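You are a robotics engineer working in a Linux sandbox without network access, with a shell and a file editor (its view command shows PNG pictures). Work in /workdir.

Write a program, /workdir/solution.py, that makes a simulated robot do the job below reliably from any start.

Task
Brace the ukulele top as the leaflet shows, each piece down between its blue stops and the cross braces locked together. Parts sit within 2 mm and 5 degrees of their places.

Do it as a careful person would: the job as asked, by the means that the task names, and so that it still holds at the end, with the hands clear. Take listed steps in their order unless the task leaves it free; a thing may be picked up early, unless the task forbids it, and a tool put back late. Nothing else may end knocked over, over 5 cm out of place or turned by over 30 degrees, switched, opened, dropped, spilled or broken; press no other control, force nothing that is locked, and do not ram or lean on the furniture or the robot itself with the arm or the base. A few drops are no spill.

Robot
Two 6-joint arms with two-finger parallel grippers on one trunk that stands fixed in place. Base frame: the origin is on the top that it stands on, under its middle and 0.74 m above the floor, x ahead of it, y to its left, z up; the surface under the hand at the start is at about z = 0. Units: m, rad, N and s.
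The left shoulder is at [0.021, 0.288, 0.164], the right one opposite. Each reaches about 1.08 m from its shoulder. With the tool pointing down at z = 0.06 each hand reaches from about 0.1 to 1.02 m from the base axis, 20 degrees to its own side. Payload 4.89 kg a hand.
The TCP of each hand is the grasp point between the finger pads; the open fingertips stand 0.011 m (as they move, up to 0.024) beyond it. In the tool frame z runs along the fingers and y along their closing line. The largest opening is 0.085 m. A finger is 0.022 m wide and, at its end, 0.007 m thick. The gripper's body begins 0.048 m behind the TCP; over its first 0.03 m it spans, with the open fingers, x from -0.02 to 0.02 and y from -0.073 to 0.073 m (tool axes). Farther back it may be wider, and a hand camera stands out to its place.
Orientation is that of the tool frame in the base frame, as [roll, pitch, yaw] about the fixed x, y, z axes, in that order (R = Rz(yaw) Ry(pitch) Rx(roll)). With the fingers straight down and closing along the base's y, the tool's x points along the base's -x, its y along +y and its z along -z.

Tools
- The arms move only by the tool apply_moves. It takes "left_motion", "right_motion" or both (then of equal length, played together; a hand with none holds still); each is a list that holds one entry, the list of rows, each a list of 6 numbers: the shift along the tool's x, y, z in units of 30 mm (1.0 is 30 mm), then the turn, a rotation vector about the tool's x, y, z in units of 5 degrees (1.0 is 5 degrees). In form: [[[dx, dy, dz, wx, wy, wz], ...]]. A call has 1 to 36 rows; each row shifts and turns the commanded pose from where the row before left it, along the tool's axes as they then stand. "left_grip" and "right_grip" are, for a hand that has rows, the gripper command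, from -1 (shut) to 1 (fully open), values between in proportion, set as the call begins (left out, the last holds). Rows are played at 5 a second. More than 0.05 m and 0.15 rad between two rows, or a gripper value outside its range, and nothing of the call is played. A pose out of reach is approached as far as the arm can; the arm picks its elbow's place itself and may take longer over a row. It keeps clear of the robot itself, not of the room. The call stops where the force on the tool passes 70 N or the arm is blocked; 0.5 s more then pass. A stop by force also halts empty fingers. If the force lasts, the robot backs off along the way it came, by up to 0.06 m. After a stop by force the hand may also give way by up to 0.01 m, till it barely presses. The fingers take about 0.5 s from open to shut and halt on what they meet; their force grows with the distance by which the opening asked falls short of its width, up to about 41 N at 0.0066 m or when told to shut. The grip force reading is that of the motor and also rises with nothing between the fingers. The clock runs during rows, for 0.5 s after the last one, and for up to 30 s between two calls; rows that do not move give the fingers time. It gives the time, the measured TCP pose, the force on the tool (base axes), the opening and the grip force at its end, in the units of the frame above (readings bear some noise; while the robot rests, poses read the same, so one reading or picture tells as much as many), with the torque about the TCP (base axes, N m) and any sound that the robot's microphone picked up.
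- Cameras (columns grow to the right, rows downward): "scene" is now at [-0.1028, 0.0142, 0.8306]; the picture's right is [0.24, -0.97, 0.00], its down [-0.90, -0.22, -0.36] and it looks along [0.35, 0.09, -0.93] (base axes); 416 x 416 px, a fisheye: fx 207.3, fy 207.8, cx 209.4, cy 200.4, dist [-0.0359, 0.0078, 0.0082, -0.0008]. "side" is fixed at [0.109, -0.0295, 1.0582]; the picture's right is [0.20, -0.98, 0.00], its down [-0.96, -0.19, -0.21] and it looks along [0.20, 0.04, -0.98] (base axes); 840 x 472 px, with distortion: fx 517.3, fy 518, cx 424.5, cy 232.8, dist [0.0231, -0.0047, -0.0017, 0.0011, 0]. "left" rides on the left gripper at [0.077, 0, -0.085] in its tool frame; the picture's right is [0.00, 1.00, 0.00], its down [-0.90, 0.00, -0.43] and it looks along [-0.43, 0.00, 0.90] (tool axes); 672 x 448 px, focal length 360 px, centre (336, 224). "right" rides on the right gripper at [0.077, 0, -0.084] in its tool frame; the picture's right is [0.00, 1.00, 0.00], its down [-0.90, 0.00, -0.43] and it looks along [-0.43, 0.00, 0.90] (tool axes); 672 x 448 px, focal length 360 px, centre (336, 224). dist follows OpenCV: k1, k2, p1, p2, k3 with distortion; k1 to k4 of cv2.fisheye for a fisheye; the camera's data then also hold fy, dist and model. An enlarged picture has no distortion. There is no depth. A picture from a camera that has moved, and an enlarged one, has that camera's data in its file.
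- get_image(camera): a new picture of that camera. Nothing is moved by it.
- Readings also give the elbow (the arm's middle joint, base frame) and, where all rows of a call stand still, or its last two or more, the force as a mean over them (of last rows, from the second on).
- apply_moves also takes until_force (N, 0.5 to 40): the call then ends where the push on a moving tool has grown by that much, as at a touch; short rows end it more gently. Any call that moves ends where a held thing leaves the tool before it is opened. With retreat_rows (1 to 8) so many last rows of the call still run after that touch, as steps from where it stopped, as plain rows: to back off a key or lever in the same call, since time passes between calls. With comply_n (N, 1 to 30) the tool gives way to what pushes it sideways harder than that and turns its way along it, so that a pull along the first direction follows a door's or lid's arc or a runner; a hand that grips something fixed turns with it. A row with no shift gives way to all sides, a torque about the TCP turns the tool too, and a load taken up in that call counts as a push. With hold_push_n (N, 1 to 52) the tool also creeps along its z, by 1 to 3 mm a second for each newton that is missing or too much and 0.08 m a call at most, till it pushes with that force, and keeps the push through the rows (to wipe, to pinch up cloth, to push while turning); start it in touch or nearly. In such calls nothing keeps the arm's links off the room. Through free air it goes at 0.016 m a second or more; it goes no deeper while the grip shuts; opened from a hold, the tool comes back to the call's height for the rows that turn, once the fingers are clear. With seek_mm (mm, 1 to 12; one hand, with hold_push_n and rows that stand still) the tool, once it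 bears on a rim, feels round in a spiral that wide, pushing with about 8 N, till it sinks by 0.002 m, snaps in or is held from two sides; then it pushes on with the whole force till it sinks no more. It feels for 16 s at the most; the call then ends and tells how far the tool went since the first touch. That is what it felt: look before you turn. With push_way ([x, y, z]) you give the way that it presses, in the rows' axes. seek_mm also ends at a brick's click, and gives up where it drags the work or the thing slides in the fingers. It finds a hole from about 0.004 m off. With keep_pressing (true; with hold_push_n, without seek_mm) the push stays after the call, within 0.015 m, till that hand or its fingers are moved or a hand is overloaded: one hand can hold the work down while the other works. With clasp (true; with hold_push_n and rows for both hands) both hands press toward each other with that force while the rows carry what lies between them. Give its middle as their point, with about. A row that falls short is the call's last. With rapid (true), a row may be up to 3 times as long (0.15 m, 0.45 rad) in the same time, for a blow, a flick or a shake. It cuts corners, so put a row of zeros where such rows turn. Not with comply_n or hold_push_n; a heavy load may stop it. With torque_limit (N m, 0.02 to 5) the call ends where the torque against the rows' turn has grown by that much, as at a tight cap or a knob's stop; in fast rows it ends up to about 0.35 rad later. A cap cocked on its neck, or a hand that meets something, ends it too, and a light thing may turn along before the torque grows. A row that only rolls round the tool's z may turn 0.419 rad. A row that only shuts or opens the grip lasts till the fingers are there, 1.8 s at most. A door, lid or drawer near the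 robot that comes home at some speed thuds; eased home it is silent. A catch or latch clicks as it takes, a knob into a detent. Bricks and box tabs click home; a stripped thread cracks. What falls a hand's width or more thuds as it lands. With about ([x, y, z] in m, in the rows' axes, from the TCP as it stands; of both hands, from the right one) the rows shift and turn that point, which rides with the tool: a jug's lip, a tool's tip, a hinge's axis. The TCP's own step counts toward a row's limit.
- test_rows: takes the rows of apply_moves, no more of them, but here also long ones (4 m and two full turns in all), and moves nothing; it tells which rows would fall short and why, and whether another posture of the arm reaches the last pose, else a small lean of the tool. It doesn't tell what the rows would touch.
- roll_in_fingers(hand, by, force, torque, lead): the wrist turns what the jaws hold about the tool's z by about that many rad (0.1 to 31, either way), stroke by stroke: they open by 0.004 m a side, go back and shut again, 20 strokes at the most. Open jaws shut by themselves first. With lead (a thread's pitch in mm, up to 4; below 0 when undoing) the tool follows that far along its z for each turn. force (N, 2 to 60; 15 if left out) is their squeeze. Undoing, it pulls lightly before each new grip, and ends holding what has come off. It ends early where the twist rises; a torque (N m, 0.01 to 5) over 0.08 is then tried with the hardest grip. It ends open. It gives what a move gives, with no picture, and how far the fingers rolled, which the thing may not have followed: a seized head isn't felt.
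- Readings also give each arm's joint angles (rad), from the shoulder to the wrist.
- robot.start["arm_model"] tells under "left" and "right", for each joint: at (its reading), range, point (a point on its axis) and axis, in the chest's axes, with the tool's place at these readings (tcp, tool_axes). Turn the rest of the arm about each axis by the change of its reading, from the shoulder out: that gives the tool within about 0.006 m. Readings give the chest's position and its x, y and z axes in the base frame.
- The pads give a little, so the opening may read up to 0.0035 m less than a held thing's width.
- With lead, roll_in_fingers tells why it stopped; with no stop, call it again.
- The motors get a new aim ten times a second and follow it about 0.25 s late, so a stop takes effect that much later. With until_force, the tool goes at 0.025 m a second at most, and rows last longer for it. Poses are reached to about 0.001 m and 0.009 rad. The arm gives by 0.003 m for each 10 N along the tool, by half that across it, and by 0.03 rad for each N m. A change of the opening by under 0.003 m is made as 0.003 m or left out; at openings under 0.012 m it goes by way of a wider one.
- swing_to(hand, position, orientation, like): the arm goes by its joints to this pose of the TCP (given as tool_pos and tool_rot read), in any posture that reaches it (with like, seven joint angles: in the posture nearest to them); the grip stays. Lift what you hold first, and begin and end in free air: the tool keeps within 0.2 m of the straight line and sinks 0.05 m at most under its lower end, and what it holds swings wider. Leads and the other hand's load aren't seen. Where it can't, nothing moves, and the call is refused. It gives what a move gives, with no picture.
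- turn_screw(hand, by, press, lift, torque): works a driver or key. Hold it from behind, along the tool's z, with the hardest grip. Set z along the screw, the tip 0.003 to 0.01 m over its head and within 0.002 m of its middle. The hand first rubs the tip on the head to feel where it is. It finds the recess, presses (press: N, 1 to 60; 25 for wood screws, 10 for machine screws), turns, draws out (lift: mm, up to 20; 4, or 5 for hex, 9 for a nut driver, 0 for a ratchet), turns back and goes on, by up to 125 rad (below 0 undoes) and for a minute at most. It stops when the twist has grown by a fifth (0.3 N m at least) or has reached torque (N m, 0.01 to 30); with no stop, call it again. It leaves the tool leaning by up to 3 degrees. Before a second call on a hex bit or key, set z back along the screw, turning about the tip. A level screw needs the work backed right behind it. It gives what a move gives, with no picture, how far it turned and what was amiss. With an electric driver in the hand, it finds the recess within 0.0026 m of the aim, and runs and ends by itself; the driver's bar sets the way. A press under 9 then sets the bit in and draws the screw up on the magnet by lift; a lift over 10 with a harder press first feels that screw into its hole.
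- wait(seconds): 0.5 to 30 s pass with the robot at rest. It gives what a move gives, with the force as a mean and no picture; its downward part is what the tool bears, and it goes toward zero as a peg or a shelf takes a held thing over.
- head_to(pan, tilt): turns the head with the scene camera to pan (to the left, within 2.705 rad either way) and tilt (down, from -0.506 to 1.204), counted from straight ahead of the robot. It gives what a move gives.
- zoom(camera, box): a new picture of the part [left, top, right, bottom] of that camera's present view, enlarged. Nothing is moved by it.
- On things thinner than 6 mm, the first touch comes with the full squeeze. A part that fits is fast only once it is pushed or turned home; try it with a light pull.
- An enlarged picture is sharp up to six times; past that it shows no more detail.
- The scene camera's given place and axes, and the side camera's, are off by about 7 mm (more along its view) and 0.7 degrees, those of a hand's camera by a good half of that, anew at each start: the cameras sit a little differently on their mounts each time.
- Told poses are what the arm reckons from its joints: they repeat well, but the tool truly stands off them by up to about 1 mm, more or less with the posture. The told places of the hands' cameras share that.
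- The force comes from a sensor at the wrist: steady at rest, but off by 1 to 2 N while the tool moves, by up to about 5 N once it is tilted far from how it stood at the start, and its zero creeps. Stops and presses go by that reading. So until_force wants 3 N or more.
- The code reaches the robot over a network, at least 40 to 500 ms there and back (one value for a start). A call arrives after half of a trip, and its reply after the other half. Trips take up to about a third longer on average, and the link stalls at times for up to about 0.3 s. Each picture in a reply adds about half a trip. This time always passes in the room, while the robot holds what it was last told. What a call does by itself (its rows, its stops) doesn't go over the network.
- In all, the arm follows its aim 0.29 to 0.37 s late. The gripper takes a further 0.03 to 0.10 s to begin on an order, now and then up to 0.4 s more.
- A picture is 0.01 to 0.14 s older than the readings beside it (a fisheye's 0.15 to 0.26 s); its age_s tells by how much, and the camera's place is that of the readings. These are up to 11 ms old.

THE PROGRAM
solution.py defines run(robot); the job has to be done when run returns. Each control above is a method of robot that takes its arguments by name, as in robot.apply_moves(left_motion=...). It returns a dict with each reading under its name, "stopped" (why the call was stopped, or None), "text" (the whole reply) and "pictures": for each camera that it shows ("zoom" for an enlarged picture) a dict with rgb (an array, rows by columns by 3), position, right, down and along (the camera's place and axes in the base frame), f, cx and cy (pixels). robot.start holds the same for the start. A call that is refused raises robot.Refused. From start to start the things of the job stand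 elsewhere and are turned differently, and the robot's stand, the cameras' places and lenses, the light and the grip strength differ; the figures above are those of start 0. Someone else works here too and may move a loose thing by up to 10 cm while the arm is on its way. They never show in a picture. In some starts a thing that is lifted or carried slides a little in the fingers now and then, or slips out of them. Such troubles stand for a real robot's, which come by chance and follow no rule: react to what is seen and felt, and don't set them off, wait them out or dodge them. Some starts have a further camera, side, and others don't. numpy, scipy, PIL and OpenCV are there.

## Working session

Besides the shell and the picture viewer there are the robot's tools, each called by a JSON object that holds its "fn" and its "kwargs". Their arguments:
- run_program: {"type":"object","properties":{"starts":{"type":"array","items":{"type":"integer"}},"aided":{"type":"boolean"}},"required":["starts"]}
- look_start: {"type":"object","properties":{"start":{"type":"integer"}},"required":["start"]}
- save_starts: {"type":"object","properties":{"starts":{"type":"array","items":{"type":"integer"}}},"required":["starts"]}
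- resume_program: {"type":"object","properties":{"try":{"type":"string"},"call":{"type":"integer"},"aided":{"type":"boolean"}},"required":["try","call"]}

Start 0 reads:
time_s: 0.0
left_tool_pos: [0.5435, 0.1394, 0.3023]
left_tool_rot: [3.142, 0.0, -3.141]
left_wrist_force: [0.0, 0.0, 0.0]
left_ft_torque: [0.0, 0.0, 0.0]
left_grip_width: 0.0851
left_grip_force: 0.0
left_joint angles: [0.284, 0.124, 0.0, 1.552, 1.677, 1.571, 0.284]
left_elbow: [0.109, 0.398, 0.586]
right_tool_pos: [0.6531, -0.2812, 0.2722]
right_tool_rot: [-3.142, 0.0, -3.14]
right_wrist_force: [0.0, 0.0, 0.0]
right_ft_torque: [0.0, 0.0, 0.0]
right_grip_width: 0.0851
right_grip_force: 0.0
right_joint angles: [0.007, 0.255, 0.0, 1.473, 1.728, 1.571, 0.007]
right_elbow: [0.167, -0.4118, 0.5751]
chest position: [0.0001, 0.0, 0.164]
chest axes: [[1.0, 0.0, 0.0], [0.0, 1.0, 0.0], [0.0, 0.0, 1.0]]
head pan, tilt: [0.243, 1.199]
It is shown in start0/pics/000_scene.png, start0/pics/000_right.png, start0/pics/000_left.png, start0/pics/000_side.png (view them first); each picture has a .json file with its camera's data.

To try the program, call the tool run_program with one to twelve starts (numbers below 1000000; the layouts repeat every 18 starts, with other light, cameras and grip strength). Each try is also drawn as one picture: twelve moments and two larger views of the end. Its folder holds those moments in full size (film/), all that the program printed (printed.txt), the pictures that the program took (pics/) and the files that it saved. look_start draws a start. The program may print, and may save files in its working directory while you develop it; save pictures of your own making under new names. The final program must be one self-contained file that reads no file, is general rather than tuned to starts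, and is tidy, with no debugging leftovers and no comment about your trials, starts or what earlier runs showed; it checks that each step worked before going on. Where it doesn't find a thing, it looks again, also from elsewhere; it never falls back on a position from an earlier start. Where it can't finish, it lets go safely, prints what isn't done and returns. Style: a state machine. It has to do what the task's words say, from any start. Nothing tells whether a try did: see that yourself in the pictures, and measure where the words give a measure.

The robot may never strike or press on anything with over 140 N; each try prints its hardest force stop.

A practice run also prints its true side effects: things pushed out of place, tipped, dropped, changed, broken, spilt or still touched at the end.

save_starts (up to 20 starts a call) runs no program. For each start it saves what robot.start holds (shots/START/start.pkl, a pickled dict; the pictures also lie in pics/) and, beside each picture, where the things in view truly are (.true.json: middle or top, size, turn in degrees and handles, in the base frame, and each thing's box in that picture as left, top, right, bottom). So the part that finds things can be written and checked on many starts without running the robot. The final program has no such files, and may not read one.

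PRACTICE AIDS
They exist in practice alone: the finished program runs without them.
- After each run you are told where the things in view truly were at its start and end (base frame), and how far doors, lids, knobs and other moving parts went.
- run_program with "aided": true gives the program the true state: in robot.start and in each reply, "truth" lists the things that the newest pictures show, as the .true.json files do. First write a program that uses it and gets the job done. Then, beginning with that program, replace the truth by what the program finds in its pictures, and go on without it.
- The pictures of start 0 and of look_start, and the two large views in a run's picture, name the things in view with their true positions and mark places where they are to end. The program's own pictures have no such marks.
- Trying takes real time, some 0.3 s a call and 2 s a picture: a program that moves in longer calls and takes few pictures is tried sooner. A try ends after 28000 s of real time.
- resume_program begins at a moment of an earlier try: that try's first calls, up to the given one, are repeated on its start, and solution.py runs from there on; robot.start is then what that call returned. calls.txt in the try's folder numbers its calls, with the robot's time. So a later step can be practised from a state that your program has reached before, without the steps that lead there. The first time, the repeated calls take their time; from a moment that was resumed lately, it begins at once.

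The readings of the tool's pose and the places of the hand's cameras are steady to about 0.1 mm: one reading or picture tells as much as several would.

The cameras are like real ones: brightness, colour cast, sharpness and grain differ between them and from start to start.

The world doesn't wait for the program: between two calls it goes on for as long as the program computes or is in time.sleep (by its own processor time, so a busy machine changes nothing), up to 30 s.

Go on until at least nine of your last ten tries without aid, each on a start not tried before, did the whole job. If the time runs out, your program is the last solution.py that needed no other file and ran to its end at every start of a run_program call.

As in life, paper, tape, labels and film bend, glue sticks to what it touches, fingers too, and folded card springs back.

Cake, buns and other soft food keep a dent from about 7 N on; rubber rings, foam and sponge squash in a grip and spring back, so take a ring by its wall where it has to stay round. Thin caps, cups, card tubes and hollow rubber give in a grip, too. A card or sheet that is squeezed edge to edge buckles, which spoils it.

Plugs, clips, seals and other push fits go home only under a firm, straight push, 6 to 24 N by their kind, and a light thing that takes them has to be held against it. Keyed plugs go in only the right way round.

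```bash
cd /workdir; ls -laR . | head -50; cat start0/pics/*.json; nproc; free -g; python3 -c "import cv2, numpy, scipy; print(cv2.__version__, numpy.__version__, scipy.__version__)"
```

```text
.:
total 16
drwxr-xr-x  4 agent agent 4096 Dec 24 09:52 .
drwxr-xr-x 22 root  root  4096 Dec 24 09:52 ..
drwxr-xr-x  2 agent agent 4096 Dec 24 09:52 pics
drwxr-xr-x  3 agent agent 4096 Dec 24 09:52 start0

./pics:
total 8
drwxr-xr-x 2 agent agent 4096 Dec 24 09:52 .
drwxr-xr-x 4 agent agent 4096 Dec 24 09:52 ..

./start0:
total 12
drwxr-xr-x 3 agent agent 4096 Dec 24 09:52 .
drwxr-xr-x 4 agent agent 4096 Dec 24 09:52 ..
drwxr-xr-x 2 agent agent 4096 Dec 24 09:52 pics

./start0/pics:
total 1560
drwxr-xr-x 2 agent agent   4096 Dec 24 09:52 .
drwxr-xr-x 3 agent agent   4096 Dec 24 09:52 ..
-rw-r--r-- 1 agent agent    193 Jan  1  1970 000_left.json
-rw-r--r-- 1 agent agent 381515 Jan  1  1970 000_left.png
-rw-r--r-- 1 agent agent    193 Jan  1  1970 000_right.json
-rw-r--r-- 1 agent agent 336992 Jan  1  1970 000_right.png
-rw-r--r-- 1 agent agent    273 Jan  1  1970 000_scene.json
-rw-r--r-- 1 agent agent 243644 Jan  1  1970 000_scene.png
-rw-r--r-- 1 agent agent    274 Jan  1  1970 000_side.json
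-rw-r--r-- 1 agent agent 600415 Jan  1  1970 000_side.png
{"position": [0.4665, 0.1391, 0.387], "right": [0.0002, 1.0, -0.0008], "down": [0.902, 0.0002, 0.4319], "along": [0.4319, -0.0007, -0.902], "f": 359.7, "cx": 336.0, "cy": 224.0, "age_s": 0.044}{"position": [0.5772, -0.281, 0.3559], "right": [-0.0006, 1.0, 0.0007], "down": [0.902, 0.0001, 0.4318], "along": [0.4318, 0.0008, -0.902], "f": 359.7, "cx": 336.0, "cy": 224.0, "age_s": 0.042}{"position": [-0.1028, 0.0142, 0.8306], "right": [0.2409, -0.9705, 0.0], "down": [-0.9045, -0.2246, -0.3625], "along": [0.3518, 0.0873, -0.932], "f": 207.3, "cx": 209.4, "cy": 200.4, "fy": 207.8, "dist": [-0.0359, 0.0078, 0.0082, -0.0008], "model": "fisheye", "age_s": 0.2}{"position": [0.109, -0.0295, 1.0582], "right": [0.1991, -0.98, 0.0], "down": [-0.9584, -0.1947, -0.2088], "along": [0.2046, 0.0416, -0.978], "f": 517.3, "cx": 424.5, "cy": 232.8, "fy": 518.0, "dist": [0.0231, -0.0047, -0.0017, 0.0011, 0], "model": "radial", "age_s": 0.052}2
               total        used        free      shared  buff/cache   available
Mem:               3           0           3           0           0           3
Swap:              0           0           0
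4.12.0 2.3.5 1.16.1
```

View /workdir/start0/pics/000_scene.png

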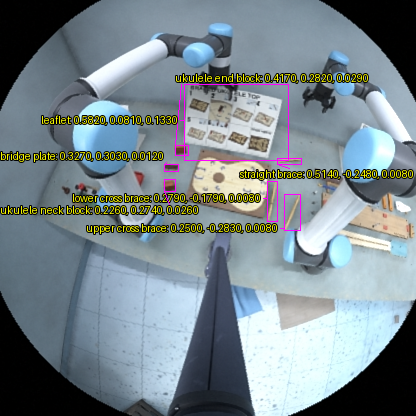

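View /workdir/start0/pics/000_side.png

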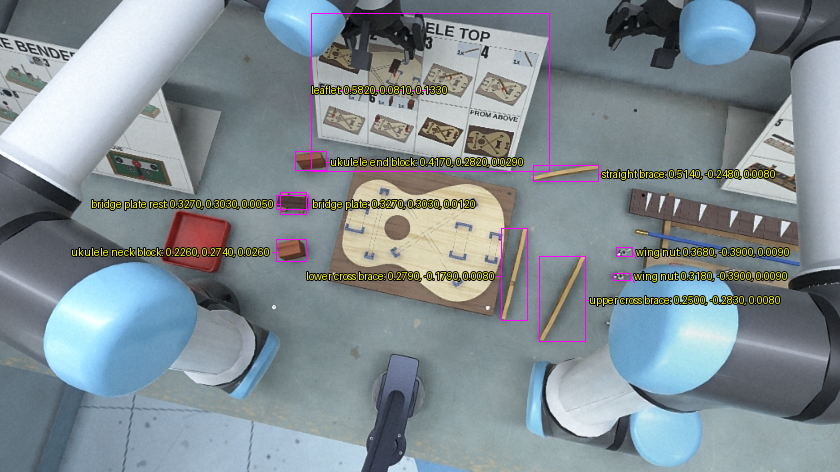

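View /workdir/start0/pics/000_left.png

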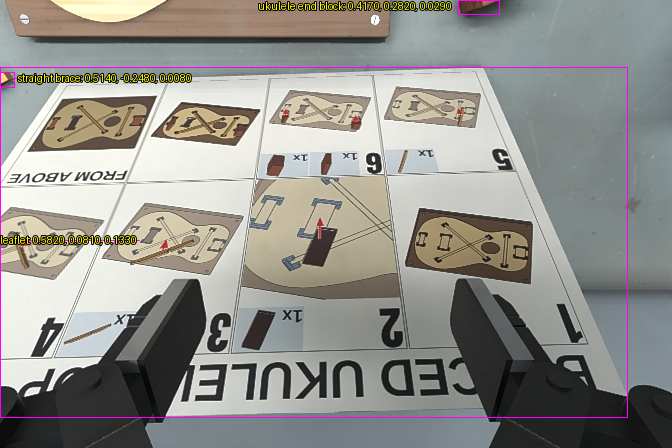

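View /workdir/start0/pics/000_right.png

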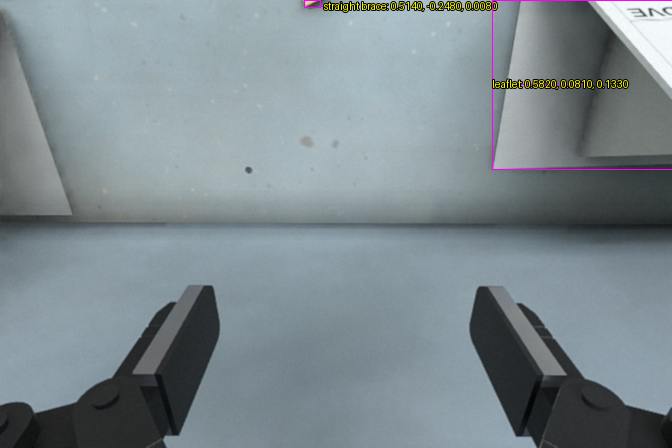

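{"fn": "save_starts", "kwargs": {"starts": [0,1,2,3,4,5,6,7,8,9,10,11,12,13,14,15,16,17]}}

```text
shots/0: start.pkl, pics/000_scene.true.json, pics/000_right.true.json, pics/000_left.true.json, pics/000_side.true.json
shots/1: start.pkl, pics/000_scene.true.json, pics/000_right.true.json, pics/000_left.true.json, pics/000_side.true.json
shots/2: start.pkl, pics/000_scene.true.json, pics/000_right.true.json, pics/000_left.true.json, pics/000_side.true.json
shots/3: start.pkl, pics/000_scene.true.json, pics/000_right.true.json, pics/000_left.true.json, pics/000_side.true.json
shots/4: start.pkl, pics/000_scene.true.json, pics/000_right.true.json, pics/000_left.true.json, pics/000_side.true.json
shots/5: start.pkl, pics/000_scene.true.json, pics/000_right.true.json, pics/000_left.true.json, pics/000_side.true.json
shots/6: start.pkl, pics/000_scene.true.json, pics/000_right.true.json, pics/000_left.true.json, pics/000_side.true.json
shots/7: start.pkl, pics/000_scene.true.json, pics/000_right.true.json, pics/000_left.true.json, pics/000_side.true.json
shots/8: start.pkl, pics/000_scene.true.json, pics/000_right.true.json, pics/000_left.true.json, pics/000_side.true.json
shots/9: start.pkl, pics/000_scene.true.json, pics/000_right.true.json, pics/000_left.true.json, pics/000_side.true.json
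shots/10: start.pkl, pics/000_scene.true.json, pics/000_right.true.json, pics/000_left.true.json, pics/000_side.true.json
shots/11: start.pkl, pics/000_scene.true.json, pics/000_right.true.json, pics/000_left.true.json, pics/000_side.true.json
shots/12: start.pkl, pics/000_scene.true.json, pics/000_right.true.json, pics/000_left.true.json, pics/000_side.true.json
shots/13: start.pkl, pics/000_scene.true.json, pics/000_right.true.json, pics/000_left.true.json, pics/000_side.true.json
shots/14: start.pkl, pics/000_scene.true.json, pics/000_right.true.json, pics/000_left.true.json, pics/000_side.true.json
shots/15: start.pkl, pics/000_scene.true.json, pics/000_right.true.json, pics/000_left.true.json, pics/000_side.true.json
shots/16: start.pkl, pics/000_scene.true.json, pics/000_right.true.json, pics/000_left.true.json, pics/000_side.true.json
shots/17: start.pkl, pics/000_scene.true.json, pics/000_right.true.json, pics/000_left.true.json, pics/000_side.true.json
```

```bash
cd /workdir; ls -R shots/0 shots/1; cat shots/0/pics/000_side.true.json; echo; python3 -c "
import pickle
s=pickle.load(open('shots/0/start.pkl','rb'))
for k,v in s.items():
    if k!='pictures': print(k, v)
for k,v in s['pictures'].items():
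    print(k, {a:(b if a!='rgb' else b.shape) for a,b in v.items()})
"
```

```text
shots/0:
pics
start.pkl

shots/0/pics:
000_left.json
000_left.png
000_left.true.json
000_right.json
000_right.png
000_right.true.json
000_scene.json
000_scene.png
000_scene.true.json
000_side.json
000_side.png
000_side.true.json

shots/1:
pics
start.pkl

shots/1/pics:
000_left.json
000_left.png
000_left.true.json
000_right.json
000_right.png
000_right.true.json
000_scene.json
000_scene.png
000_scene.true.json
000_side.json
000_side.png
000_side.true.json
{"time_s": 0.0, "things": [{"name": "lower cross brace", "centre": [0.279, -0.179, 0.008], "size": [0.194, 0.008, 0.016], "yaw": -3.0, "tilt": 0, "foot_top_z": [0.0, 0.016], "box": [501, 228, 527, 320]}, {"name": "upper cross brace", "centre": [0.25, -0.283, 0.008], "size": [0.194, 0.008, 0.016], "yaw": -17.0, "tilt": 0, "foot_top_z": [0.0, 0.016], "box": [539, 256, 585, 341]}, {"name": "straight brace", "centre": [0.514, -0.248, 0.008], "size": [0.14, 0.008, 0.015], "yaw": -68.0, "tilt": 0, "foot_top_z": [0.0, 0.015], "box": [533, 165, 598, 181]}, {"name": "bridge plate", "centre": [0.327, 0.303, 0.012], "size": [0.064, 0.024, 0.005], "yaw": -84.0, "tilt": 0, "foot_top_z": [0.009, 0.014], "box": [276, 195, 308, 209]}, {"name": "ukulele neck block", "centre": [0.226, 0.274, 0.026], "size": [0.044, 0.028, 0.052], "yaw": 115.0, "tilt": 0, "foot_top_z": [0.0, 0.052], "box": [276, 239, 306, 261]}, {"name": "ukulele end block", "centre": [0.417, 0.282, 0.029], "size": [0.052, 0.014, 0.058], "yaw": -70.0, "tilt": 0, "foot_top_z": [0.0, 0.058], "box": [295, 151, 326, 170]}, {"name": "leaflet", "centre": [0.582, 0.081, 0.133], "size": [0.42, 0.193, 0.265], "yaw": -88.0, "tilt": 0, "foot_top_z": [0.0, 0.265], "box": [311, 13, 549, 171]}, {"name": "bridge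 plate rest", "centre": [0.327, 0.303, 0.005], "size": [0.048, 0.04, 0.009], "yaw": -84.0, "tilt": 0, "foot_top_z": [0.0, 0.009], "box": [280, 192, 306, 214]}, {"name": "wing nut", "centre": [0.368, -0.39, 0.009], "size": [0.034, 0.014, 0.018], "yaw": -54.0, "tilt": 0, "foot_top_z": [0.0, 0.018], "box": [616, 247, 632, 256]}, {"name": "wing nut", "centre": [0.318, -0.39, 0.009], "size": [0.034, 0.014, 0.018], "yaw": -66.0, "tilt": 0, "foot_top_z": [0.0, 0.018], "box": [613, 273, 630, 280]}]}
stopped None
text time_s: 0.0
left_tool_pos: [0.5435, 0.1394, 0.3023]
left_tool_rot: [3.142, 0.0, -3.141]
left_wrist_force: [0.0, 0.0, 0.0]
left_ft_torque: [0.0, 0.0, 0.0]
left_grip_width: 0.0851
left_grip_force: 0.0
left_joint angles: [0.284, 0.124, 0.0, 1.552, 1.677, 1.571, 0.284]
left_elbow: [0.109, 0.398, 0.586]
right_tool_pos: [0.6531, -0.2812, 0.2722]
right_tool_rot: [-3.142, 0.0, -3.14]
right_wrist_force: [0.0, 0.0, 0.0]
right_ft_torque: [0.0, 0.0, 0.0]
right_grip_width: 0.0851
right_grip_force: 0.0
right_joint angles: [0.007, 0.255, 0.0, 1.473, 1.728, 1.571, 0.007]
right_elbow: [0.167, -0.4118, 0.5751]
chest position: [0.0001, 0.0, 0.164]
chest axes: [[1.0, 0.0, 0.0], [0.0, 1.0, 0.0], [0.0, 0.0, 1.0]]
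head pan, tilt: [0.243, 1.199]
time_s 0.0
left_tool_pos [0.5435, 0.1394, 0.3023]
left_tool_rot [3.142, 0.0, -3.141]
left_wrist_force [0.0, 0.0, 0.0]
left_ft_torque [0.0, 0.0, 0.0]
left_grip_width 0.0851
left_grip_force 0.0
left_joint angles [0.284, 0.124, 0.0, 1.552, 1.677, 1.571, 0.284]
left_elbow [0.109, 0.398, 0.586]
right_tool_pos [0.6531, -0.2812, 0.2722]
right_tool_rot [-3.142, 0.0, -3.14]
right_wrist_force [0.0, 0.0, 0.0]
right_ft_torque [0.0, 0.0, 0.0]
right_grip_width 0.0851
right_grip_force 0.0
right_joint angles [0.007, 0.255, 0.0, 1.473, 1.728, 1.571, 0.007]
right_elbow [0.167, -0.4118, 0.5751]
chest position [0.0001, 0.0, 0.164]
chest axes [[1.0, 0.0, 0.0], [0.0, 1.0, 0.0], [0.0, 0.0, 1.0]]
head pan, tilt [0.243, 1.199]
arm_model {'left': {'at': [0.28379, 0.12479, 0.0, 1.55177, 1.67674, 1.5701, 0.28397], 'range': [[-2.96706, 2.96706], [-1.65806, 1.95477], [0.0, 0.0], [0.03491, 2.86234], [-1.15192, 4.76475], [-2.96706, 2.96706], [-3.05433, 3.05433]], 'point': [[0.06, 0.42, 0.0], [0.0214, 0.2875, 0.0], [0.0214, 0.2875, 0.0], [0.1088, 0.3985, 0.4217], [0.483, 0.2893, 0.3804], [0.4475, 0.1674, 0.3804], [0.5435, 0.1394, 0.2804]], 'axis': [[0.0, 0.0, -1.0], [0.28, 0.96, 0.0], [0.0, 0.0, 0.0], [0.28, 0.96, 0.0], [-0.28, -0.96, 0.0], [0.96, -0.28, 0.0003], [-0.0001, 0.0007, 1.0]], 'slides': [False, False, False, False, False, False, False], 'tcp': [0.5435, 0.1393, 0.1384], 'tool_axes': [[-1.0, -0.0001, -0.0001], [-0.0001, 1.0, -0.0007], [0.0001, -0.0007, -1.0]]}, 'right': {'at': [0.0075, 0.25447, 0.0, 1.47288, 1.72788, 1.5701, 0.00663], 'range': [[-2.96706, 2.96706], [-1.65806, 1.95477], [0.0, 0.0], [0.03491, 2.86234], [-1.15192, 4.76475], [-2.96706, 2.96706], [-3.05433, 3.05433]], 'point': [[0.06, -0.42, 0.0], [0.059, -0.282, 0.0], [0.059, -0.282, 0.0], [0.1669, -0.4122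, 0.4113], [0.5541, -0.4093, 0.3502], [0.5532, -0.2823, 0.3502], [0.6532, -0.2814, 0.2502]], 'axis': [[0.0, 0.0, 1.0], [-0.0076, 1.0, 0.0], [0.0, 0.0, 0.0], [-0.0076, 1.0, 0.0], [0.0076, -1.0, 0.0], [-1.0, -0.0076, -0.0004], [0.0004, 0.0008, -1.0]], 'slides': [False, False, False, False, False, False, False], 'tcp': [0.6533, -0.2813, 0.1082], 'tool_axes': [[-1.0, -0.001, -0.0004], [-0.001, 1.0, 0.0008], [0.0004, 0.0008, -1.0]]}}
scene {'position': array([-0.1028,  0.0142,  0.8306]), 'right': array([ 0.2409, -0.9705,  0.    ]), 'down': array([-0.9045, -0.2246, -0.3625]), 'along': array([ 0.3518,  0.0873, -0.932 ]), 'f': 207.3, 'cx': 209.4, 'cy': 200.4, 'fy': 207.8, 'dist': array([-0.0359,  0.0078,  0.0082, -0.0008]), 'model': 'fisheye', 'age_s': 0.2, 'rgb': (416, 416, 3)}
right {'position': array([ 0.5772, -0.281 ,  0.3559]), 'right': array([-6.e-04,  1.e+00,  7.e-04]), 'down': array([9.020e-01, 1.000e-04, 4.318e-01]), 'along': array([ 4.318e-01,  8.000e-04, -9.020e-01]), 'f': 359.7, 'cx': 336.0, 'cy': 224.0, 'age_s': 0.042, 'rgb': (448, 672, 3)}
left {'position': array([0.4665, 0.1391, 0.387 ]), 'right': array([ 2.e-04,  1.e+00, -8.e-04]), 'down': array([9.020e-01, 2.000e-04, 4.319e-01]), 'along': array([ 4.319e-01, -7.000e-04, -9.020e-01]), 'f': 359.7, 'cx': 336.0, 'cy': 224.0, 'age_s': 0.044, 'rgb': (448, 672, 3)}
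side {'position': array([ 0.109 , -0.0295,  1.0582]), 'right': array([ 0.1991, -0.98  ,  0.    ]), 'down': array([-0.9584, -0.1947, -0.2088]), 'along': array([ 0.2046,  0.0416, -0.978 ]), 'f': 517.3, 'cx': 424.5, 'cy': 232.8, 'fy': 518.0, 'dist': array([ 0.0231, -0.0047, -0.0017,  0.0011,  0.    ]), 'model': 'radial', 'age_s': 0.052, 'rgb': (472, 840, 3)}
```

```bash
cd /workdir; cat > /tmp/a.py <<'E'
import pickle, json, glob, numpy as np, cv2
ims=[];sc=[]
for i in range(18):
    s=pickle.load(open(f'shots/{i}/start.pkl','rb'))
    T={}
    for f in glob.glob(f'shots/{i}/pics/*.true.json'):
        for k,t in enumerate(json.load(open(f))['things']):
            T[(t['name'],tuple(t['centre']))]=t
    print('---',i, list(s['pictures']), s['left_tool_pos'], s['right_tool_pos'], s['left_tool_rot'],s['right_tool_rot'], s['head pan, tilt'], s['chest position'], s['pictures']['scene']['position'])
    for k,t in sorted(T.items()):
        print('   ',t['name'],t['centre'],t['size'],t['yaw'],t['tilt'],t['foot_top_z'])
    ims.append(s['pictures']['side']['rgb'] if 'side' in s['pictures'] else np.zeros((472,840,3),np.uint8))
    sc.append(s['pictures']['scene']['rgb'])
print([x.shape for x in ims],[x.shape for x in sc])
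E
python3 /tmp/a.py
```

```text
--- 0 ['scene', 'right', 'left', 'side'] [0.5435, 0.1394, 0.3023] [0.6531, -0.2812, 0.2722] [3.142, 0.0, -3.141] [-3.142, 0.0, -3.14] [0.243, 1.199] [0.0001, 0.0, 0.164] [-0.1028  0.0142  0.8306]
    bridge plate [0.327, 0.303, 0.012] [0.064, 0.024, 0.005] -84.0 0 [0.009, 0.014]
    bridge plate rest [0.327, 0.303, 0.005] [0.048, 0.04, 0.009] -84.0 0 [0.0, 0.009]
    leaflet [0.582, 0.081, 0.133] [0.42, 0.193, 0.265] -88.0 0 [0.0, 0.265]
    lower cross brace [0.279, -0.179, 0.008] [0.194, 0.008, 0.016] -3.0 0 [0.0, 0.016]
    straight brace [0.514, -0.248, 0.008] [0.14, 0.008, 0.015] -68.0 0 [0.0, 0.015]
    ukulele end block [0.417, 0.282, 0.029] [0.052, 0.014, 0.058] -70.0 0 [0.0, 0.058]
    ukulele neck block [0.226, 0.274, 0.026] [0.044, 0.028, 0.052] 115.0 0 [0.0, 0.052]
    upper cross brace [0.25, -0.283, 0.008] [0.194, 0.008, 0.016] -17.0 0 [0.0, 0.016]
    wing nut [0.318, -0.39, 0.009] [0.034, 0.014, 0.018] -66.0 0 [0.0, 0.018]
    wing nut [0.368, -0.39, 0.009] [0.034, 0.014, 0.018] -54.0 0 [0.0, 0.018]
--- 1 ['scene', 'right', 'left', 'side'] [0.5491, 0.2577, 0.3117] [0.5393, -0.1541, 0.3259] [3.141, -0.002, -3.141] [-3.141, -0.002, -3.141] [-0.175, 0.939] [0.0001, -0.0, 0.164] [-0.083  -0.0136  0.8486]
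    bridge plate [0.353, 0.387, 0.012] [0.064, 0.024, 0.005] -73.0 0 [0.009, 0.014]
    bridge plate rest [0.353, 0.387, 0.005] [0.048, 0.04, 0.009] -73.0 0 [0.0, 0.009]
    leaflet [0.684, 0.02, 0.133] [0.42, 0.193, 0.265] -86.0 0 [0.0, 0.265]
    lower cross brace [0.379, -0.112, 0.008] [0.194, 0.008, 0.016] 5.0 0 [0.0, 0.016]
    straight brace [0.535, -0.162, 0.008] [0.14, 0.008, 0.015] 98.0 0 [0.0, 0.015]
    ukulele end block [0.533, 0.339, 0.029] [0.052, 0.014, 0.058] -110.0 0 [0.0, 0.058]
    ukulele neck block [0.602, 0.281, 0.026] [0.044, 0.028, 0.052] -23.0 0 [0.0, 0.052]
    upper cross brace [0.332, -0.168, 0.008] [0.194, 0.008, 0.016] 10.0 0 [0.0, 0.016]
    wing nut [0.268, -0.29, 0.009] [0.034, 0.014, 0.018] -90.0 0 [0.0, 0.018]
    wing nut [0.318, -0.29, 0.009] [0.034, 0.014, 0.018] -78.0 0 [0.0, 0.018]
    wing nut [0.368, -0.29, 0.009] [0.034, 0.014, 0.018] -66.0 0 [0.0, 0.018]
    wing nut [0.418, -0.29, 0.009] [0.034, 0.014, 0.018] -54.0 0 [0.0, 0.018]
--- 2 ['scene', 'right', 'left', 'side'] [0.4908, 0.4742, 0.3103] [0.4658, -0.0889, 0.3514] [3.141, 0.0, 3.142] [-3.141, -0.002, -3.141] [-0.075, 1.033] [0.0, -0.0, 0.164] [-0.0885 -0.0054  0.8415]
    bridge plate [0.38, 0.383, 0.012] [0.064, 0.024, 0.005] -108.0 0 [0.009, 0.014]
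    bridge plate rest [0.38, 0.383, 0.005] [0.048, 0.04, 0.009] -108.0 0 [0.0, 0.009]
    leaflet [0.397, 0.82, 0.133] [0.42, 0.193, 0.265] -90.0 0 [0.0, 0.265]
    leaflet [0.601, 0.089, 0.133] [0.42, 0.193, 0.265] -93.0 0 [0.0, 0.265]
    lower cross brace [0.202, -0.083, 0.008] [0.194, 0.008, 0.016] -17.0 0 [0.0, 0.016]
    scrap tray [0.203, 0.57, 0.015] [0.11, 0.11, 0.03] -90.0 0 [0.0, 0.03]
    straight brace [0.383, -0.142, 0.008] [0.14, 0.008, 0.015] -81.0 0 [0.0, 0.015]
    ukulele end block [0.499, 0.358, 0.029] [0.052, 0.014, 0.058] -129.0 0 [0.0, 0.058]
    ukulele neck block [0.262, 0.446, 0.026] [0.044, 0.028, 0.052] 69.0 0 [0.0, 0.052]
    upper cross brace [0.256, -0.165, 0.008] [0.194, 0.008, 0.016] -17.0 0 [0.0, 0.016]
    wing nut [0.268, -0.29, 0.009] [0.034, 0.014, 0.018] -78.0 0 [0.0, 0.018]
    wing nut [0.318, -0.29, 0.009] [0.034, 0.014, 0.018] -66.0 0 [0.0, 0.018]
    wing nut [0.368, -0.29, 0.009] [0.034, 0.014, 0.018] -54.0 0 [0.0, 0.018]
--- 3 ['scene', 'right', 'left', 'side'] [0.5188, 0.2138, 0.3263] [0.5721, -0.2551, 0.3234] [-3.141, 0.002, 3.14] [3.141, 0.0, 3.141] [0.093, 0.709] [0.0, 0.0001, 0.1641] [-0.0696  0.0085  0.8681]
    bridge plate [0.373, 0.319, 0.012] [0.064, 0.024, 0.005] -78.0 0 [0.009, 0.014]
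    bridge plate rest [0.373, 0.319, 0.005] [0.048, 0.04, 0.009] -78.0 0 [0.0, 0.009]
    drilled fretboard [0.528, -0.57, 0.015] [0.465, 0.054, 0.006] -90.0 0 [0.012, 0.018]
    leaflet [0.665, 0.026, 0.133] [0.42, 0.193, 0.265] -94.0 0 [0.0, 0.265]
    lower cross brace [0.39, -0.148, 0.008] [0.194, 0.008, 0.016] -6.0 0 [0.0, 0.016]
    straight brace [0.485, -0.249, 0.008] [0.14, 0.008, 0.015] -86.0 0 [0.0, 0.015]
    ukulele end block [0.458, 0.312, 0.029] [0.052, 0.014, 0.058] -102.0 0 [0.0, 0.058]
    ukulele neck block [0.304, 0.305, 0.026] [0.044, 0.028, 0.052] -58.0 0 [0.0, 0.052]
    upper cross brace [0.334, -0.24, 0.008] [0.194, 0.008, 0.016] -159.0 0 [0.0, 0.016]
    wing nut [0.268, -0.34, 0.009] [0.034, 0.014, 0.018] -90.0 0 [0.0, 0.018]
    wing nut [0.318, -0.34, 0.009] [0.034, 0.014, 0.018] -78.0 0 [0.0, 0.018]
    wing nut [0.368, -0.34, 0.009] [0.034, 0.014, 0.018] -66.0 0 [0.0, 0.018]
    wing nut [0.418, -0.34, 0.009] [0.034, 0.014, 0.018] -54.0 0 [0.0, 0.018]
--- 4 ['scene', 'right', 'left', 'side'] [0.6791, 0.3893, 0.268] [0.5346, -0.1702, 0.353] [-3.141, 0.0, -3.141] [-3.141, 0.0, 3.141] [0.503, 0.972] [-0.0001, 0.0002, 0.1639] [-0.0934  0.0365  0.846 ]
    bridge plate [0.314, 0.307, 0.012] [0.064, 0.024, 0.005] -103.0 0 [0.009, 0.014]
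    leaflet [0.672, 0.169, 0.133] [0.42, 0.193, 0.265] -96.0 0 [0.0, 0.265]
    lower cross brace [0.396, -0.147, 0.008] [0.194, 0.008, 0.016] 10.0 0 [0.0, 0.016]
    straight brace [0.607, -0.201, 0.008] [0.14, 0.008, 0.015] -16.0 0 [0.0, 0.015]
    ukulele end block [0.51, 0.319, 0.029] [0.052, 0.014, 0.058] -105.0 0 [0.0, 0.058]
    ukulele neck block [0.226, 0.319, 0.026] [0.044, 0.028, 0.052] 18.0 0 [0.0, 0.052]
    upper cross brace [0.287, -0.204, 0.008] [0.194, 0.008, 0.016] 1.0 0 [0.0, 0.016]
    wing nut [0.318, -0.34, 0.009] [0.034, 0.014, 0.018] -78.0 0 [0.0, 0.018]
    wing nut [0.368, -0.34, 0.009] [0.034, 0.014, 0.018] -66.0 0 [0.0, 0.018]
    wing nut [0.418, -0.34, 0.009] [0.034, 0.014, 0.018] -54.0 0 [0.0, 0.018]
--- 5 ['scene', 'right', 'left', 'side'] [0.5127, 0.2269, 0.344] [0.6151, -0.2843, 0.3046] [-3.142, 0.0, -3.142] [3.142, 0.0, 3.142] [0.464, 0.792] [0.0002, 0.0001, 0.1641] [-0.0824  0.0388  0.8606]
    bridge plate [0.39, 0.313, 0.012] [0.064, 0.024, 0.005] -74.0 0 [0.009, 0.014]
    bridge plate rest [0.39, 0.313, 0.005] [0.048, 0.04, 0.009] -74.0 0 [0.0, 0.009]
    drilled fretboard [0.528, -0.57, 0.015] [0.465, 0.054, 0.006] -90.0 0 [0.012, 0.018]
    fretboard rest [0.503, -0.57, 0.006] [0.312, 0.12, 0.012] -90.0 0 [0.0, 0.012]
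    leaflet [0.667, 0.125, 0.133] [0.42, 0.193, 0.265] -95.0 0 [0.0, 0.265]
    lower cross brace [0.315, -0.138, 0.008] [0.194, 0.008, 0.016] 3.0 0 [0.0, 0.016]
    straight brace [0.538, -0.175, 0.008] [0.14, 0.008, 0.015] 57.0 0 [0.0, 0.015]
    truss rod [0.465, -0.57, 0.017] [0.428, 0.009, 0.009] -90.0 0 [0.012, 0.021]
    ukulele end block [0.442, 0.333, 0.029] [0.052, 0.014, 0.058] -87.0 0 [0.0, 0.058]
    ukulele neck block [0.116, 0.153, 0.026] [0.044, 0.028, 0.052] 120.0 0 [0.0, 0.052]
    upper cross brace [0.377, -0.242, 0.008] [0.194, 0.008, 0.016] -25.0 0 [0.0, 0.016]
    wing nut [0.318, -0.34, 0.009] [0.034, 0.014, 0.018] -78.0 0 [0.0, 0.018]
    wing nut [0.368, -0.34, 0.009] [0.034, 0.014, 0.018] -66.0 0 [0.0, 0.018]
    wing nut [0.418, -0.34, 0.009] [0.034, 0.014, 0.018] -54.0 0 [0.0, 0.018]
--- 6 ['scene', 'right', 'left', 'side'] [0.5065, 0.2427, 0.2886] [0.5339, -0.1721, 0.3333] [3.141, 0.0, -3.14] [3.141, 0.0, -3.142] [-0.056, 0.927] [0.0001, -0.0, 0.164] [-0.0812 -0.0044  0.8496]
    bridge plate [0.366, 0.324, 0.012] [0.064, 0.024, 0.005] -96.0 0 [0.009, 0.014]
    bridge plate rest [0.366, 0.324, 0.005] [0.048, 0.04, 0.009] -96.0 0 [0.0, 0.009]
    leaflet [0.686, 0.084, 0.133] [0.42, 0.193, 0.265] -91.0 0 [0.0, 0.265]
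    lower cross brace [0.306, -0.157, 0.008] [0.194, 0.008, 0.016] -6.0 0 [0.0, 0.016]
    straight brace [0.534, -0.115, 0.008] [0.14, 0.008, 0.015] -91.0 0 [0.0, 0.015]
    ukulele end block [0.419, 0.328, 0.029] [0.052, 0.014, 0.058] -83.0 0 [0.0, 0.058]
    ukulele neck block [0.502, 0.29, 0.026] [0.044, 0.028, 0.052] 167.0 0 [0.0, 0.052]
    upper cross brace [0.395, -0.22, 0.008] [0.194, 0.008, 0.016] -16.0 0 [0.0, 0.016]
    wing nut [0.318, -0.34, 0.009] [0.034, 0.014, 0.018] -78.0 0 [0.0, 0.018]
    wing nut [0.368, -0.34, 0.009] [0.034, 0.014, 0.018] -66.0 0 [0.0, 0.018]
    wing nut [0.418, -0.34, 0.009] [0.034, 0.014, 0.018] -54.0 0 [0.0, 0.018]
--- 7 ['scene', 'right', 'left', 'side'] [0.5216, 0.2068, 0.3041] [0.5472, -0.2786, 0.3062] [-3.141, 0.0, -3.142] [-3.141, 0.0, -3.142] [0.091, 0.876] [0.0001, 0.0001, 0.164] [-0.0783  0.0075  0.8536]
    bridge plate [0.313, 0.297, 0.012] [0.064, 0.024, 0.005] -68.0 0 [0.009, 0.014]
    bridge plate rest [0.313, 0.297, 0.005] [0.048, 0.04, 0.009] -68.0 0 [0.0, 0.009]
    drilled fretboard [0.528, -0.62, 0.015] [0.465, 0.054, 0.006] -90.0 0 [0.012, 0.018]
    leaflet [0.66, 0.028, 0.133] [0.42, 0.193, 0.265] -96.0 0 [0.0, 0.265]
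    lower cross brace [0.357, -0.187, 0.008] [0.194, 0.008, 0.016] -7.0 0 [0.0, 0.016]
    straight brace [0.6, -0.268, 0.008] [0.14, 0.008, 0.015] 120.0 0 [0.0, 0.015]
    ukulele end block [0.424, 0.253, 0.029] [0.052, 0.014, 0.058] -97.0 0 [0.0, 0.058]
    ukulele neck block [0.247, 0.249, 0.026] [0.044, 0.028, 0.052] -58.0 0 [0.0, 0.052]
    upper cross brace [0.348, -0.252, 0.008] [0.194, 0.008, 0.016] -2.0 0 [0.0, 0.016]
    wing nut [0.268, -0.39, 0.009] [0.034, 0.014, 0.018] -90.0 0 [0.0, 0.018]
    wing nut [0.318, -0.39, 0.009] [0.034, 0.014, 0.018] -78.0 0 [0.0, 0.018]
    wing nut [0.368, -0.39, 0.009] [0.034, 0.014, 0.018] -66.0 0 [0.0, 0.018]
    wing nut [0.418, -0.39, 0.009] [0.034, 0.014, 0.018] -54.0 0 [0.0, 0.018]
--- 8 ['scene', 'right', 'left', 'side'] [0.5419, 0.1421, 0.2549] [0.6543, -0.3433, 0.252] [3.142, 0.002, 3.14] [3.142, 0.0, 3.141] [-0.463, 1.185] [0.0001, 0.0, 0.1642] [-0.1062 -0.0268  0.8315]
    bridge plate [0.371, 0.251, 0.012] [0.064, 0.024, 0.005] -80.0 0 [0.009, 0.014]
    bridge plate rest [0.371, 0.251, 0.005] [0.048, 0.04, 0.009] -80.0 0 [0.0, 0.009]
    drilled fretboard [0.528, -0.62, 0.015] [0.465, 0.054, 0.006] -90.0 0 [0.012, 0.018]
    fretboard rest [0.503, -0.62, 0.006] [0.312, 0.12, 0.012] -90.0 0 [0.0, 0.012]
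    leaflet [0.677, 0.091, 0.133] [0.42, 0.193, 0.265] -85.0 0 [0.0, 0.265]
    lower cross brace [0.336, -0.205, 0.008] [0.194, 0.008, 0.016] 10.0 0 [0.0, 0.016]
    straight brace [0.535, -0.133, 0.008] [0.14, 0.008, 0.015] -87.0 0 [0.0, 0.015]
    truss rod [0.465, -0.62, 0.017] [0.428, 0.009, 0.009] -90.0 0 [0.012, 0.021]
    ukulele end block [0.507, 0.272, 0.029] [0.052, 0.014, 0.058] -71.0 0 [0.0, 0.058]
    ukulele neck block [0.212, 0.248, 0.026] [0.044, 0.028, 0.052] 115.0 0 [0.0, 0.052]
    upper cross brace [0.381, -0.306, 0.008] [0.194, 0.008, 0.016] -18.0 0 [0.0, 0.016]
    wing nut [0.368, -0.39, 0.009] [0.034, 0.014, 0.018] -66.0 0 [0.0, 0.018]
    wing nut [0.418, -0.39, 0.009] [0.034, 0.014, 0.018] -54.0 0 [0.0, 0.018]
--- 9 ['scene', 'right', 'left', 'side'] [0.5191, 0.2125, 0.325] [0.6514, -0.2912, 0.2937] [-3.141, 0.0, -3.141] [-3.142, -0.002, -3.139] [0.325, 1.201] [-0.0002, -0.0001, 0.1641] [-0.1042  0.0187  0.8306]
    bridge plate [0.391, 0.297, 0.012] [0.064, 0.024, 0.005] -75.0 0 [0.009, 0.014]
    bridge plate rest [0.391, 0.297, 0.005] [0.048, 0.04, 0.009] -75.0 0 [0.0, 0.009]
    drilled fretboard [0.528, -0.57, 0.015] [0.465, 0.054, 0.006] -90.0 0 [0.012, 0.018]
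    fretboard rest [0.503, -0.57, 0.006] [0.312, 0.12, 0.012] -90.0 0 [0.0, 0.012]
    leaflet [0.698, 0.108, 0.133] [0.42, 0.193, 0.265] -91.0 0 [0.0, 0.265]
    lower cross brace [0.425, -0.138, 0.008] [0.194, 0.008, 0.016] 7.0 0 [0.0, 0.016]
    straight brace [0.628, -0.187, 0.008] [0.14, 0.008, 0.015] 28.0 0 [0.0, 0.015]
    truss rod [0.465, -0.57, 0.017] [0.428, 0.009, 0.009] -90.0 0 [0.012, 0.021]
    ukulele end block [0.461, 0.344, 0.029] [0.052, 0.014, 0.058] -87.0 0 [0.0, 0.058]
    ukulele neck block [0.29, 0.307, 0.026] [0.044, 0.028, 0.052] 161.0 0 [0.0, 0.052]
    upper cross brace [0.376, -0.214, 0.008] [0.194, 0.008, 0.016] -17.0 0 [0.0, 0.016]
    wing nut [0.318, -0.34, 0.009] [0.034, 0.014, 0.018] -78.0 0 [0.0, 0.018]
    wing nut [0.368, -0.34, 0.009] [0.034, 0.014, 0.018] -66.0 0 [0.0, 0.018]
    wing nut [0.418, -0.34, 0.009] [0.034, 0.014, 0.018] -54.0 0 [0.0, 0.018]
--- 10 ['scene', 'right', 'left', 'side'] [0.4525, 0.3867, 0.271] [0.5541, -0.0916, 0.3378] [-3.141, -0.002, 3.14] [3.142, 0.002, -3.141] [0.567, 1.124] [0.0, 0.0, 0.1641] [-0.1052  0.0349  0.8353]
    bridge plate [0.27, 0.36, 0.012] [0.064, 0.024, 0.005] -92.0 0 [0.009, 0.014]
    bridge plate rest [0.27, 0.36, 0.005] [0.048, 0.04, 0.009] -92.0 0 [0.0, 0.009]
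    leaflet [0.622, 0.178, 0.133] [0.42, 0.193, 0.265] -93.0 0 [0.0, 0.265]
    lower cross brace [0.32, -0.108, 0.008] [0.194, 0.008, 0.016] -2.0 0 [0.0, 0.016]
    scrap tray [0.203, 0.57, 0.015] [0.11, 0.11, 0.03] -90.0 0 [0.0, 0.03]
    straight brace [0.532, -0.156, 0.008] [0.14, 0.008, 0.015] 14.0 0 [0.0, 0.015]
    ukulele end block [0.364, 0.362, 0.029] [0.052, 0.014, 0.058] -89.0 0 [0.0, 0.058]
    ukulele neck block [0.334, 0.472, 0.026] [0.044, 0.028, 0.052] -15.0 0 [0.0, 0.052]
    upper cross brace [0.327, -0.193, 0.008] [0.194, 0.008, 0.016] -29.0 0 [0.0, 0.016]
    wing nut [0.368, -0.29, 0.009] [0.034, 0.014, 0.018] -54.0 0 [0.0, 0.018]
--- 11 ['scene', 'right', 'left', 'side'] [0.5131, 0.2272, 0.2643] [0.5806, -0.2609, 0.3453] [3.142, 0.0, -3.142] [3.141, 0.0, -3.141] [0.204, 0.904] [-0.0001, 0.0, 0.1641] [-0.0814  0.0164  0.8513]
    bridge plate [0.33, 0.309, 0.012] [0.064, 0.024, 0.005] -61.0 0 [0.009, 0.014]
    bridge plate rest [0.33, 0.309, 0.005] [0.048, 0.04, 0.009] -61.0 0 [0.0, 0.009]
    leaflet [0.692, 0.07, 0.133] [0.42, 0.193, 0.265] -90.0 0 [0.0, 0.265]
    lower cross brace [0.404, -0.127, 0.008] [0.194, 0.008, 0.016] -3.0 0 [0.0, 0.016]
    straight brace [0.526, -0.211, 0.008] [0.14, 0.008, 0.015] 136.0 0 [0.0, 0.015]
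    ukulele end block [0.451, 0.319, 0.029] [0.052, 0.014, 0.058] -84.0 0 [0.0, 0.058]
    ukulele neck block [0.519, 0.31, 0.026] [0.044, 0.028, 0.052] -82.0 0 [0.0, 0.052]
    upper cross brace [0.357, -0.214, 0.008] [0.194, 0.008, 0.016] 11.0 0 [0.0, 0.016]
    wing nut [0.318, -0.34, 0.009] [0.034, 0.014, 0.018] -78.0 0 [0.0, 0.018]
    wing nut [0.368, -0.34, 0.009] [0.034, 0.014, 0.018] -66.0 0 [0.0, 0.018]
    wing nut [0.418, -0.34, 0.009] [0.034, 0.014, 0.018] -54.0 0 [0.0, 0.018]
--- 12 ['scene', 'right', 'left', 'side'] [0.5141, 0.2248, 0.3438] [0.6372, -0.1822, 0.259] [-3.142, 0.0, -3.141] [3.14, 0.0, 3.14] [-0.202, 0.939] [0.0001, -0.0, 0.164] [-0.0835 -0.0157  0.8486]
    bridge plate [0.343, 0.333, 0.012] [0.064, 0.024, 0.005] -79.0 0 [0.009, 0.014]
    bridge plate rest [0.343, 0.333, 0.005] [0.048, 0.04, 0.009] -79.0 0 [0.0, 0.009]
    leaflet [0.663, 0.115, 0.133] [0.42, 0.193, 0.265] -87.0 0 [0.0, 0.265]
    lower cross brace [0.347, -0.143, 0.008] [0.194, 0.008, 0.016] -180.0 0 [0.0, 0.016]
    straight brace [0.587, -0.241, 0.008] [0.14, 0.008, 0.015] 56.0 0 [0.0, 0.015]
    ukulele end block [0.469, 0.291, 0.029] [0.052, 0.014, 0.058] -70.0 0 [0.0, 0.058]
    ukulele neck block [0.35, 0.425, 0.026] [0.044, 0.028, 0.052] -47.0 0 [0.0, 0.052]
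    upper cross brace [0.273, -0.198, 0.008] [0.194, 0.008, 0.016] 1.0 0 [0.0, 0.016]
    wing nut [0.318, -0.34, 0.009] [0.034, 0.014, 0.018] -78.0 0 [0.0, 0.018]
    wing nut [0.368, -0.34, 0.009] [0.034, 0.014, 0.018] -66.0 0 [0.0, 0.018]
    wing nut [0.418, -0.34, 0.009] [0.034, 0.014, 0.018] -54.0 0 [0.0, 0.018]
--- 13 ['scene', 'right', 'left', 'side'] [0.5217, 0.2055, 0.3502] [0.5344, -0.1726, 0.3204] [-3.141, 0.0, -3.142] [-3.141, -0.002, -3.141] [0.18, 0.726] [-0.0, 0.0001, 0.1638] [-0.0715  0.0161  0.8665]
    bridge plate [0.333, 0.333, 0.012] [0.064, 0.024, 0.005] -122.0 0 [0.009, 0.014]
    bridge plate rest [0.333, 0.333, 0.005] [0.048, 0.04, 0.009] -122.0 0 [0.0, 0.009]
    leaflet [0.661, 0.1, 0.133] [0.42, 0.193, 0.265] -94.0 0 [0.0, 0.265]
    lower cross brace [0.36, -0.138, 0.008] [0.194, 0.008, 0.016] -5.0 0 [0.0, 0.016]
    straight brace [0.529, -0.246, 0.008] [0.14, 0.008, 0.015] 145.0 0 [0.0, 0.015]
    ukulele end block [0.438, 0.329, 0.029] [0.052, 0.014, 0.058] -96.0 0 [0.0, 0.058]
    ukulele neck block [0.497, 0.319, 0.026] [0.044, 0.028, 0.052] 141.0 0 [0.0, 0.052]
    upper cross brace [0.326, -0.223, 0.008] [0.194, 0.008, 0.016] 15.0 0 [0.0, 0.016]
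    wing nut [0.268, -0.34, 0.009] [0.034, 0.014, 0.018] -90.0 0 [0.0, 0.018]
    wing nut [0.318, -0.34, 0.009] [0.034, 0.014, 0.018] -78.0 0 [0.0, 0.018]
    wing nut [0.368, -0.34, 0.009] [0.034, 0.014, 0.018] -66.0 0 [0.0, 0.018]
    wing nut [0.418, -0.34, 0.009] [0.034, 0.014, 0.018] -54.0 0 [0.0, 0.018]
--- 14 ['scene', 'right', 'left', 'side'] [0.5572, 0.2245, 0.3118] [0.6803, -0.2644, 0.2499] [3.141, -0.001, -3.141] [-3.142, 0.0, -3.141] [0.113, 0.761] [-0.0, 0.0, 0.164] [-0.0722  0.01    0.8634]
    bridge plate [0.39, 0.325, 0.012] [0.064, 0.024, 0.005] -87.0 0 [0.009, 0.014]
    bridge plate rest [0.39, 0.325, 0.005] [0.048, 0.04, 0.009] -87.0 0 [0.0, 0.009]
    drilled fretboard [0.528, -0.57, 0.015] [0.465, 0.054, 0.006] -90.0 0 [0.012, 0.018]
    fretboard rest [0.503, -0.57, 0.006] [0.312, 0.12, 0.012] -90.0 0 [0.0, 0.012]
    leaflet [0.679, 0.161, 0.133] [0.42, 0.193, 0.265] -85.0 0 [0.0, 0.265]
    lower cross brace [0.339, -0.13, 0.008] [0.194, 0.008, 0.016] -4.0 0 [0.0, 0.016]
    straight brace [0.559, -0.208, 0.008] [0.14, 0.008, 0.015] -91.0 0 [0.0, 0.015]
    truss rod [0.465, -0.57, 0.017] [0.428, 0.009, 0.009] -90.0 0 [0.012, 0.021]
    ukulele end block [0.48, 0.304, 0.029] [0.052, 0.014, 0.058] -59.0 0 [0.0, 0.058]
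    ukulele neck block [0.289, 0.296, 0.026] [0.044, 0.028, 0.052] -135.0 0 [0.0, 0.052]
    upper cross brace [0.265, -0.208, 0.008] [0.194, 0.008, 0.016] 0.0 0 [0.0, 0.016]
--- 15 ['scene', 'right', 'left', 'side'] [0.4866, 0.2798, 0.3193] [0.6536, -0.282, 0.2725] [3.14, -0.002, -3.142] [-3.141, 0.002, 3.142] [-0.466, 1.084] [0.0, -0.0, 0.1641] [-0.0993 -0.0306  0.8379]
    bridge plate [0.214, 0.324, 0.012] [0.064, 0.024, 0.005] -111.0 0 [0.009, 0.014]
    bridge plate rest [0.214, 0.324, 0.005] [0.048, 0.04, 0.009] -111.0 0 [0.0, 0.009]
    drilled fretboard [0.478, -0.57, 0.015] [0.465, 0.054, 0.006] -90.0 0 [0.012, 0.018]
    fretboard rest [0.453, -0.57, 0.006] [0.312, 0.12, 0.012] -90.0 0 [0.0, 0.012]
    leaflet [0.633, 0.01, 0.133] [0.42, 0.193, 0.265] -86.0 0 [0.0, 0.265]
    lower cross brace [0.147, -0.142, 0.008] [0.194, 0.008, 0.016] 4.0 0 [0.0, 0.016]
    straight brace [0.455, -0.223, 0.008] [0.14, 0.008, 0.015] -65.0 0 [0.0, 0.015]
    ukulele end block [0.411, 0.323, 0.029] [0.052, 0.014, 0.058] -115.0 0 [0.0, 0.058]
    ukulele neck block [0.499, 0.348, 0.026] [0.044, 0.028, 0.052] 171.0 0 [0.0, 0.052]
    upper cross brace [0.281, -0.188, 0.008] [0.194, 0.008, 0.016] 6.0 0 [0.0, 0.016]
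    wing nut [0.318, -0.34, 0.009] [0.034, 0.014, 0.018] -66.0 0 [0.0, 0.018]
    wing nut [0.368, -0.34, 0.009] [0.034, 0.014, 0.018] -54.0 0 [0.0, 0.018]
--- 16 ['scene', 'right', 'left', 'side'] [0.5363, 0.1666, 0.3458] [0.5105, -0.2328, 0.3431] [3.14, 0.0, -3.14] [3.141, 0.0, 3.141] [-0.316, 1.201] [-0.0001, -0.0, 0.164] [-0.1041 -0.0183  0.8306]
    bridge plate [0.375, 0.332, 0.012] [0.064, 0.024, 0.005] -68.0 0 [0.009, 0.014]
    bridge plate rest [0.375, 0.332, 0.005] [0.048, 0.04, 0.009] -68.0 0 [0.0, 0.009]
    leaflet [0.666, 0.023, 0.133] [0.42, 0.193, 0.265] -93.0 0 [0.0, 0.265]
    lower cross brace [0.283, -0.15, 0.008] [0.194, 0.008, 0.016] 3.0 0 [0.0, 0.016]
    straight brace [0.489, -0.245, 0.008] [0.14, 0.008, 0.015] 85.0 0 [0.0, 0.015]
    ukulele end block [0.497, 0.33, 0.029] [0.052, 0.014, 0.058] -107.0 0 [0.0, 0.058]
    ukulele neck block [0.295, 0.295, 0.026] [0.044, 0.028, 0.052] 119.0 0 [0.0, 0.052]
    upper cross brace [0.264, -0.211, 0.008] [0.194, 0.008, 0.016] 15.0 0 [0.0, 0.016]
    wing nut [0.268, -0.34, 0.009] [0.034, 0.014, 0.018] -90.0 0 [0.0, 0.018]
    wing nut [0.318, -0.34, 0.009] [0.034, 0.014, 0.018] -78.0 0 [0.0, 0.018]
    wing nut [0.368, -0.34, 0.009] [0.034, 0.014, 0.018] -66.0 0 [0.0, 0.018]
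    wing nut [0.418, -0.34, 0.009] [0.034, 0.014, 0.018] -54.0 0 [0.0, 0.018]
--- 17 ['scene', 'right', 'left', 'side'] [0.6119, 0.2898, 0.2466] [0.6186, -0.2162, 0.3046] [3.141, 0.0, -3.141] [-3.141, 0.0, -3.141] [0.119, 0.7] [0.0, -0.0001, 0.1641] [-0.0694  0.0108  0.8689]
    bridge plate [0.305, 0.341, 0.012] [0.064, 0.024, 0.005] -108.0 0 [0.009, 0.014]
    bridge plate rest [0.305, 0.341, 0.005] [0.048, 0.04, 0.009] -108.0 0 [0.0, 0.009]
    leaflet [0.663, 0.13, 0.133] [0.42, 0.193, 0.265] -99.0 0 [0.0, 0.265]
    lower cross brace [0.379, -0.131, 0.008] [0.194, 0.008, 0.016] -1.0 0 [0.0, 0.016]
    straight brace [0.508, -0.232, 0.008] [0.14, 0.008, 0.015] 60.0 0 [0.0, 0.015]
    ukulele end block [0.417, 0.365, 0.029] [0.052, 0.014, 0.058] -75.0 0 [0.0, 0.058]
    ukulele neck block [0.2, 0.273, 0.026] [0.044, 0.028, 0.052] -113.0 0 [0.0, 0.052]
    upper cross brace [0.321, -0.242, 0.008] [0.194, 0.008, 0.016] -141.0 0 [0.0, 0.016]
    wing nut [0.318, -0.34, 0.009] [0.034, 0.014, 0.018] -78.0 0 [0.0, 0.018]
    wing nut [0.368, -0.34, 0.009] [0.034, 0.014, 0.018] -66.0 0 [0.0, 0.018]
    wing nut [0.418, -0.34, 0.009] [0.034, 0.014, 0.018] -54.0 0 [0.0, 0.018]
[(472, 840, 3), (472, 840, 3), (472, 840, 3), (472, 840, 3), (472, 840, 3), (472, 840, 3), (472, 840, 3), (472, 840, 3), (472, 840, 3), (472, 840, 3), (472, 840, 3), (472, 840, 3), (472, 840, 3), (472, 840, 3), (472, 840, 3), (472, 840, 3), (472, 840, 3), (472, 840, 3)] [(416, 416, 3), (416, 416, 3), (416, 416, 3), (416, 416, 3), (416, 416, 3), (416, 416, 3), (416, 416, 3), (416, 416, 3), (416, 416, 3), (416, 416, 3), (416, 416, 3), (416, 416, 3), (416, 416, 3), (416, 416, 3), (416, 416, 3), (416, 416, 3), (416, 416, 3), (416, 416, 3)]
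```

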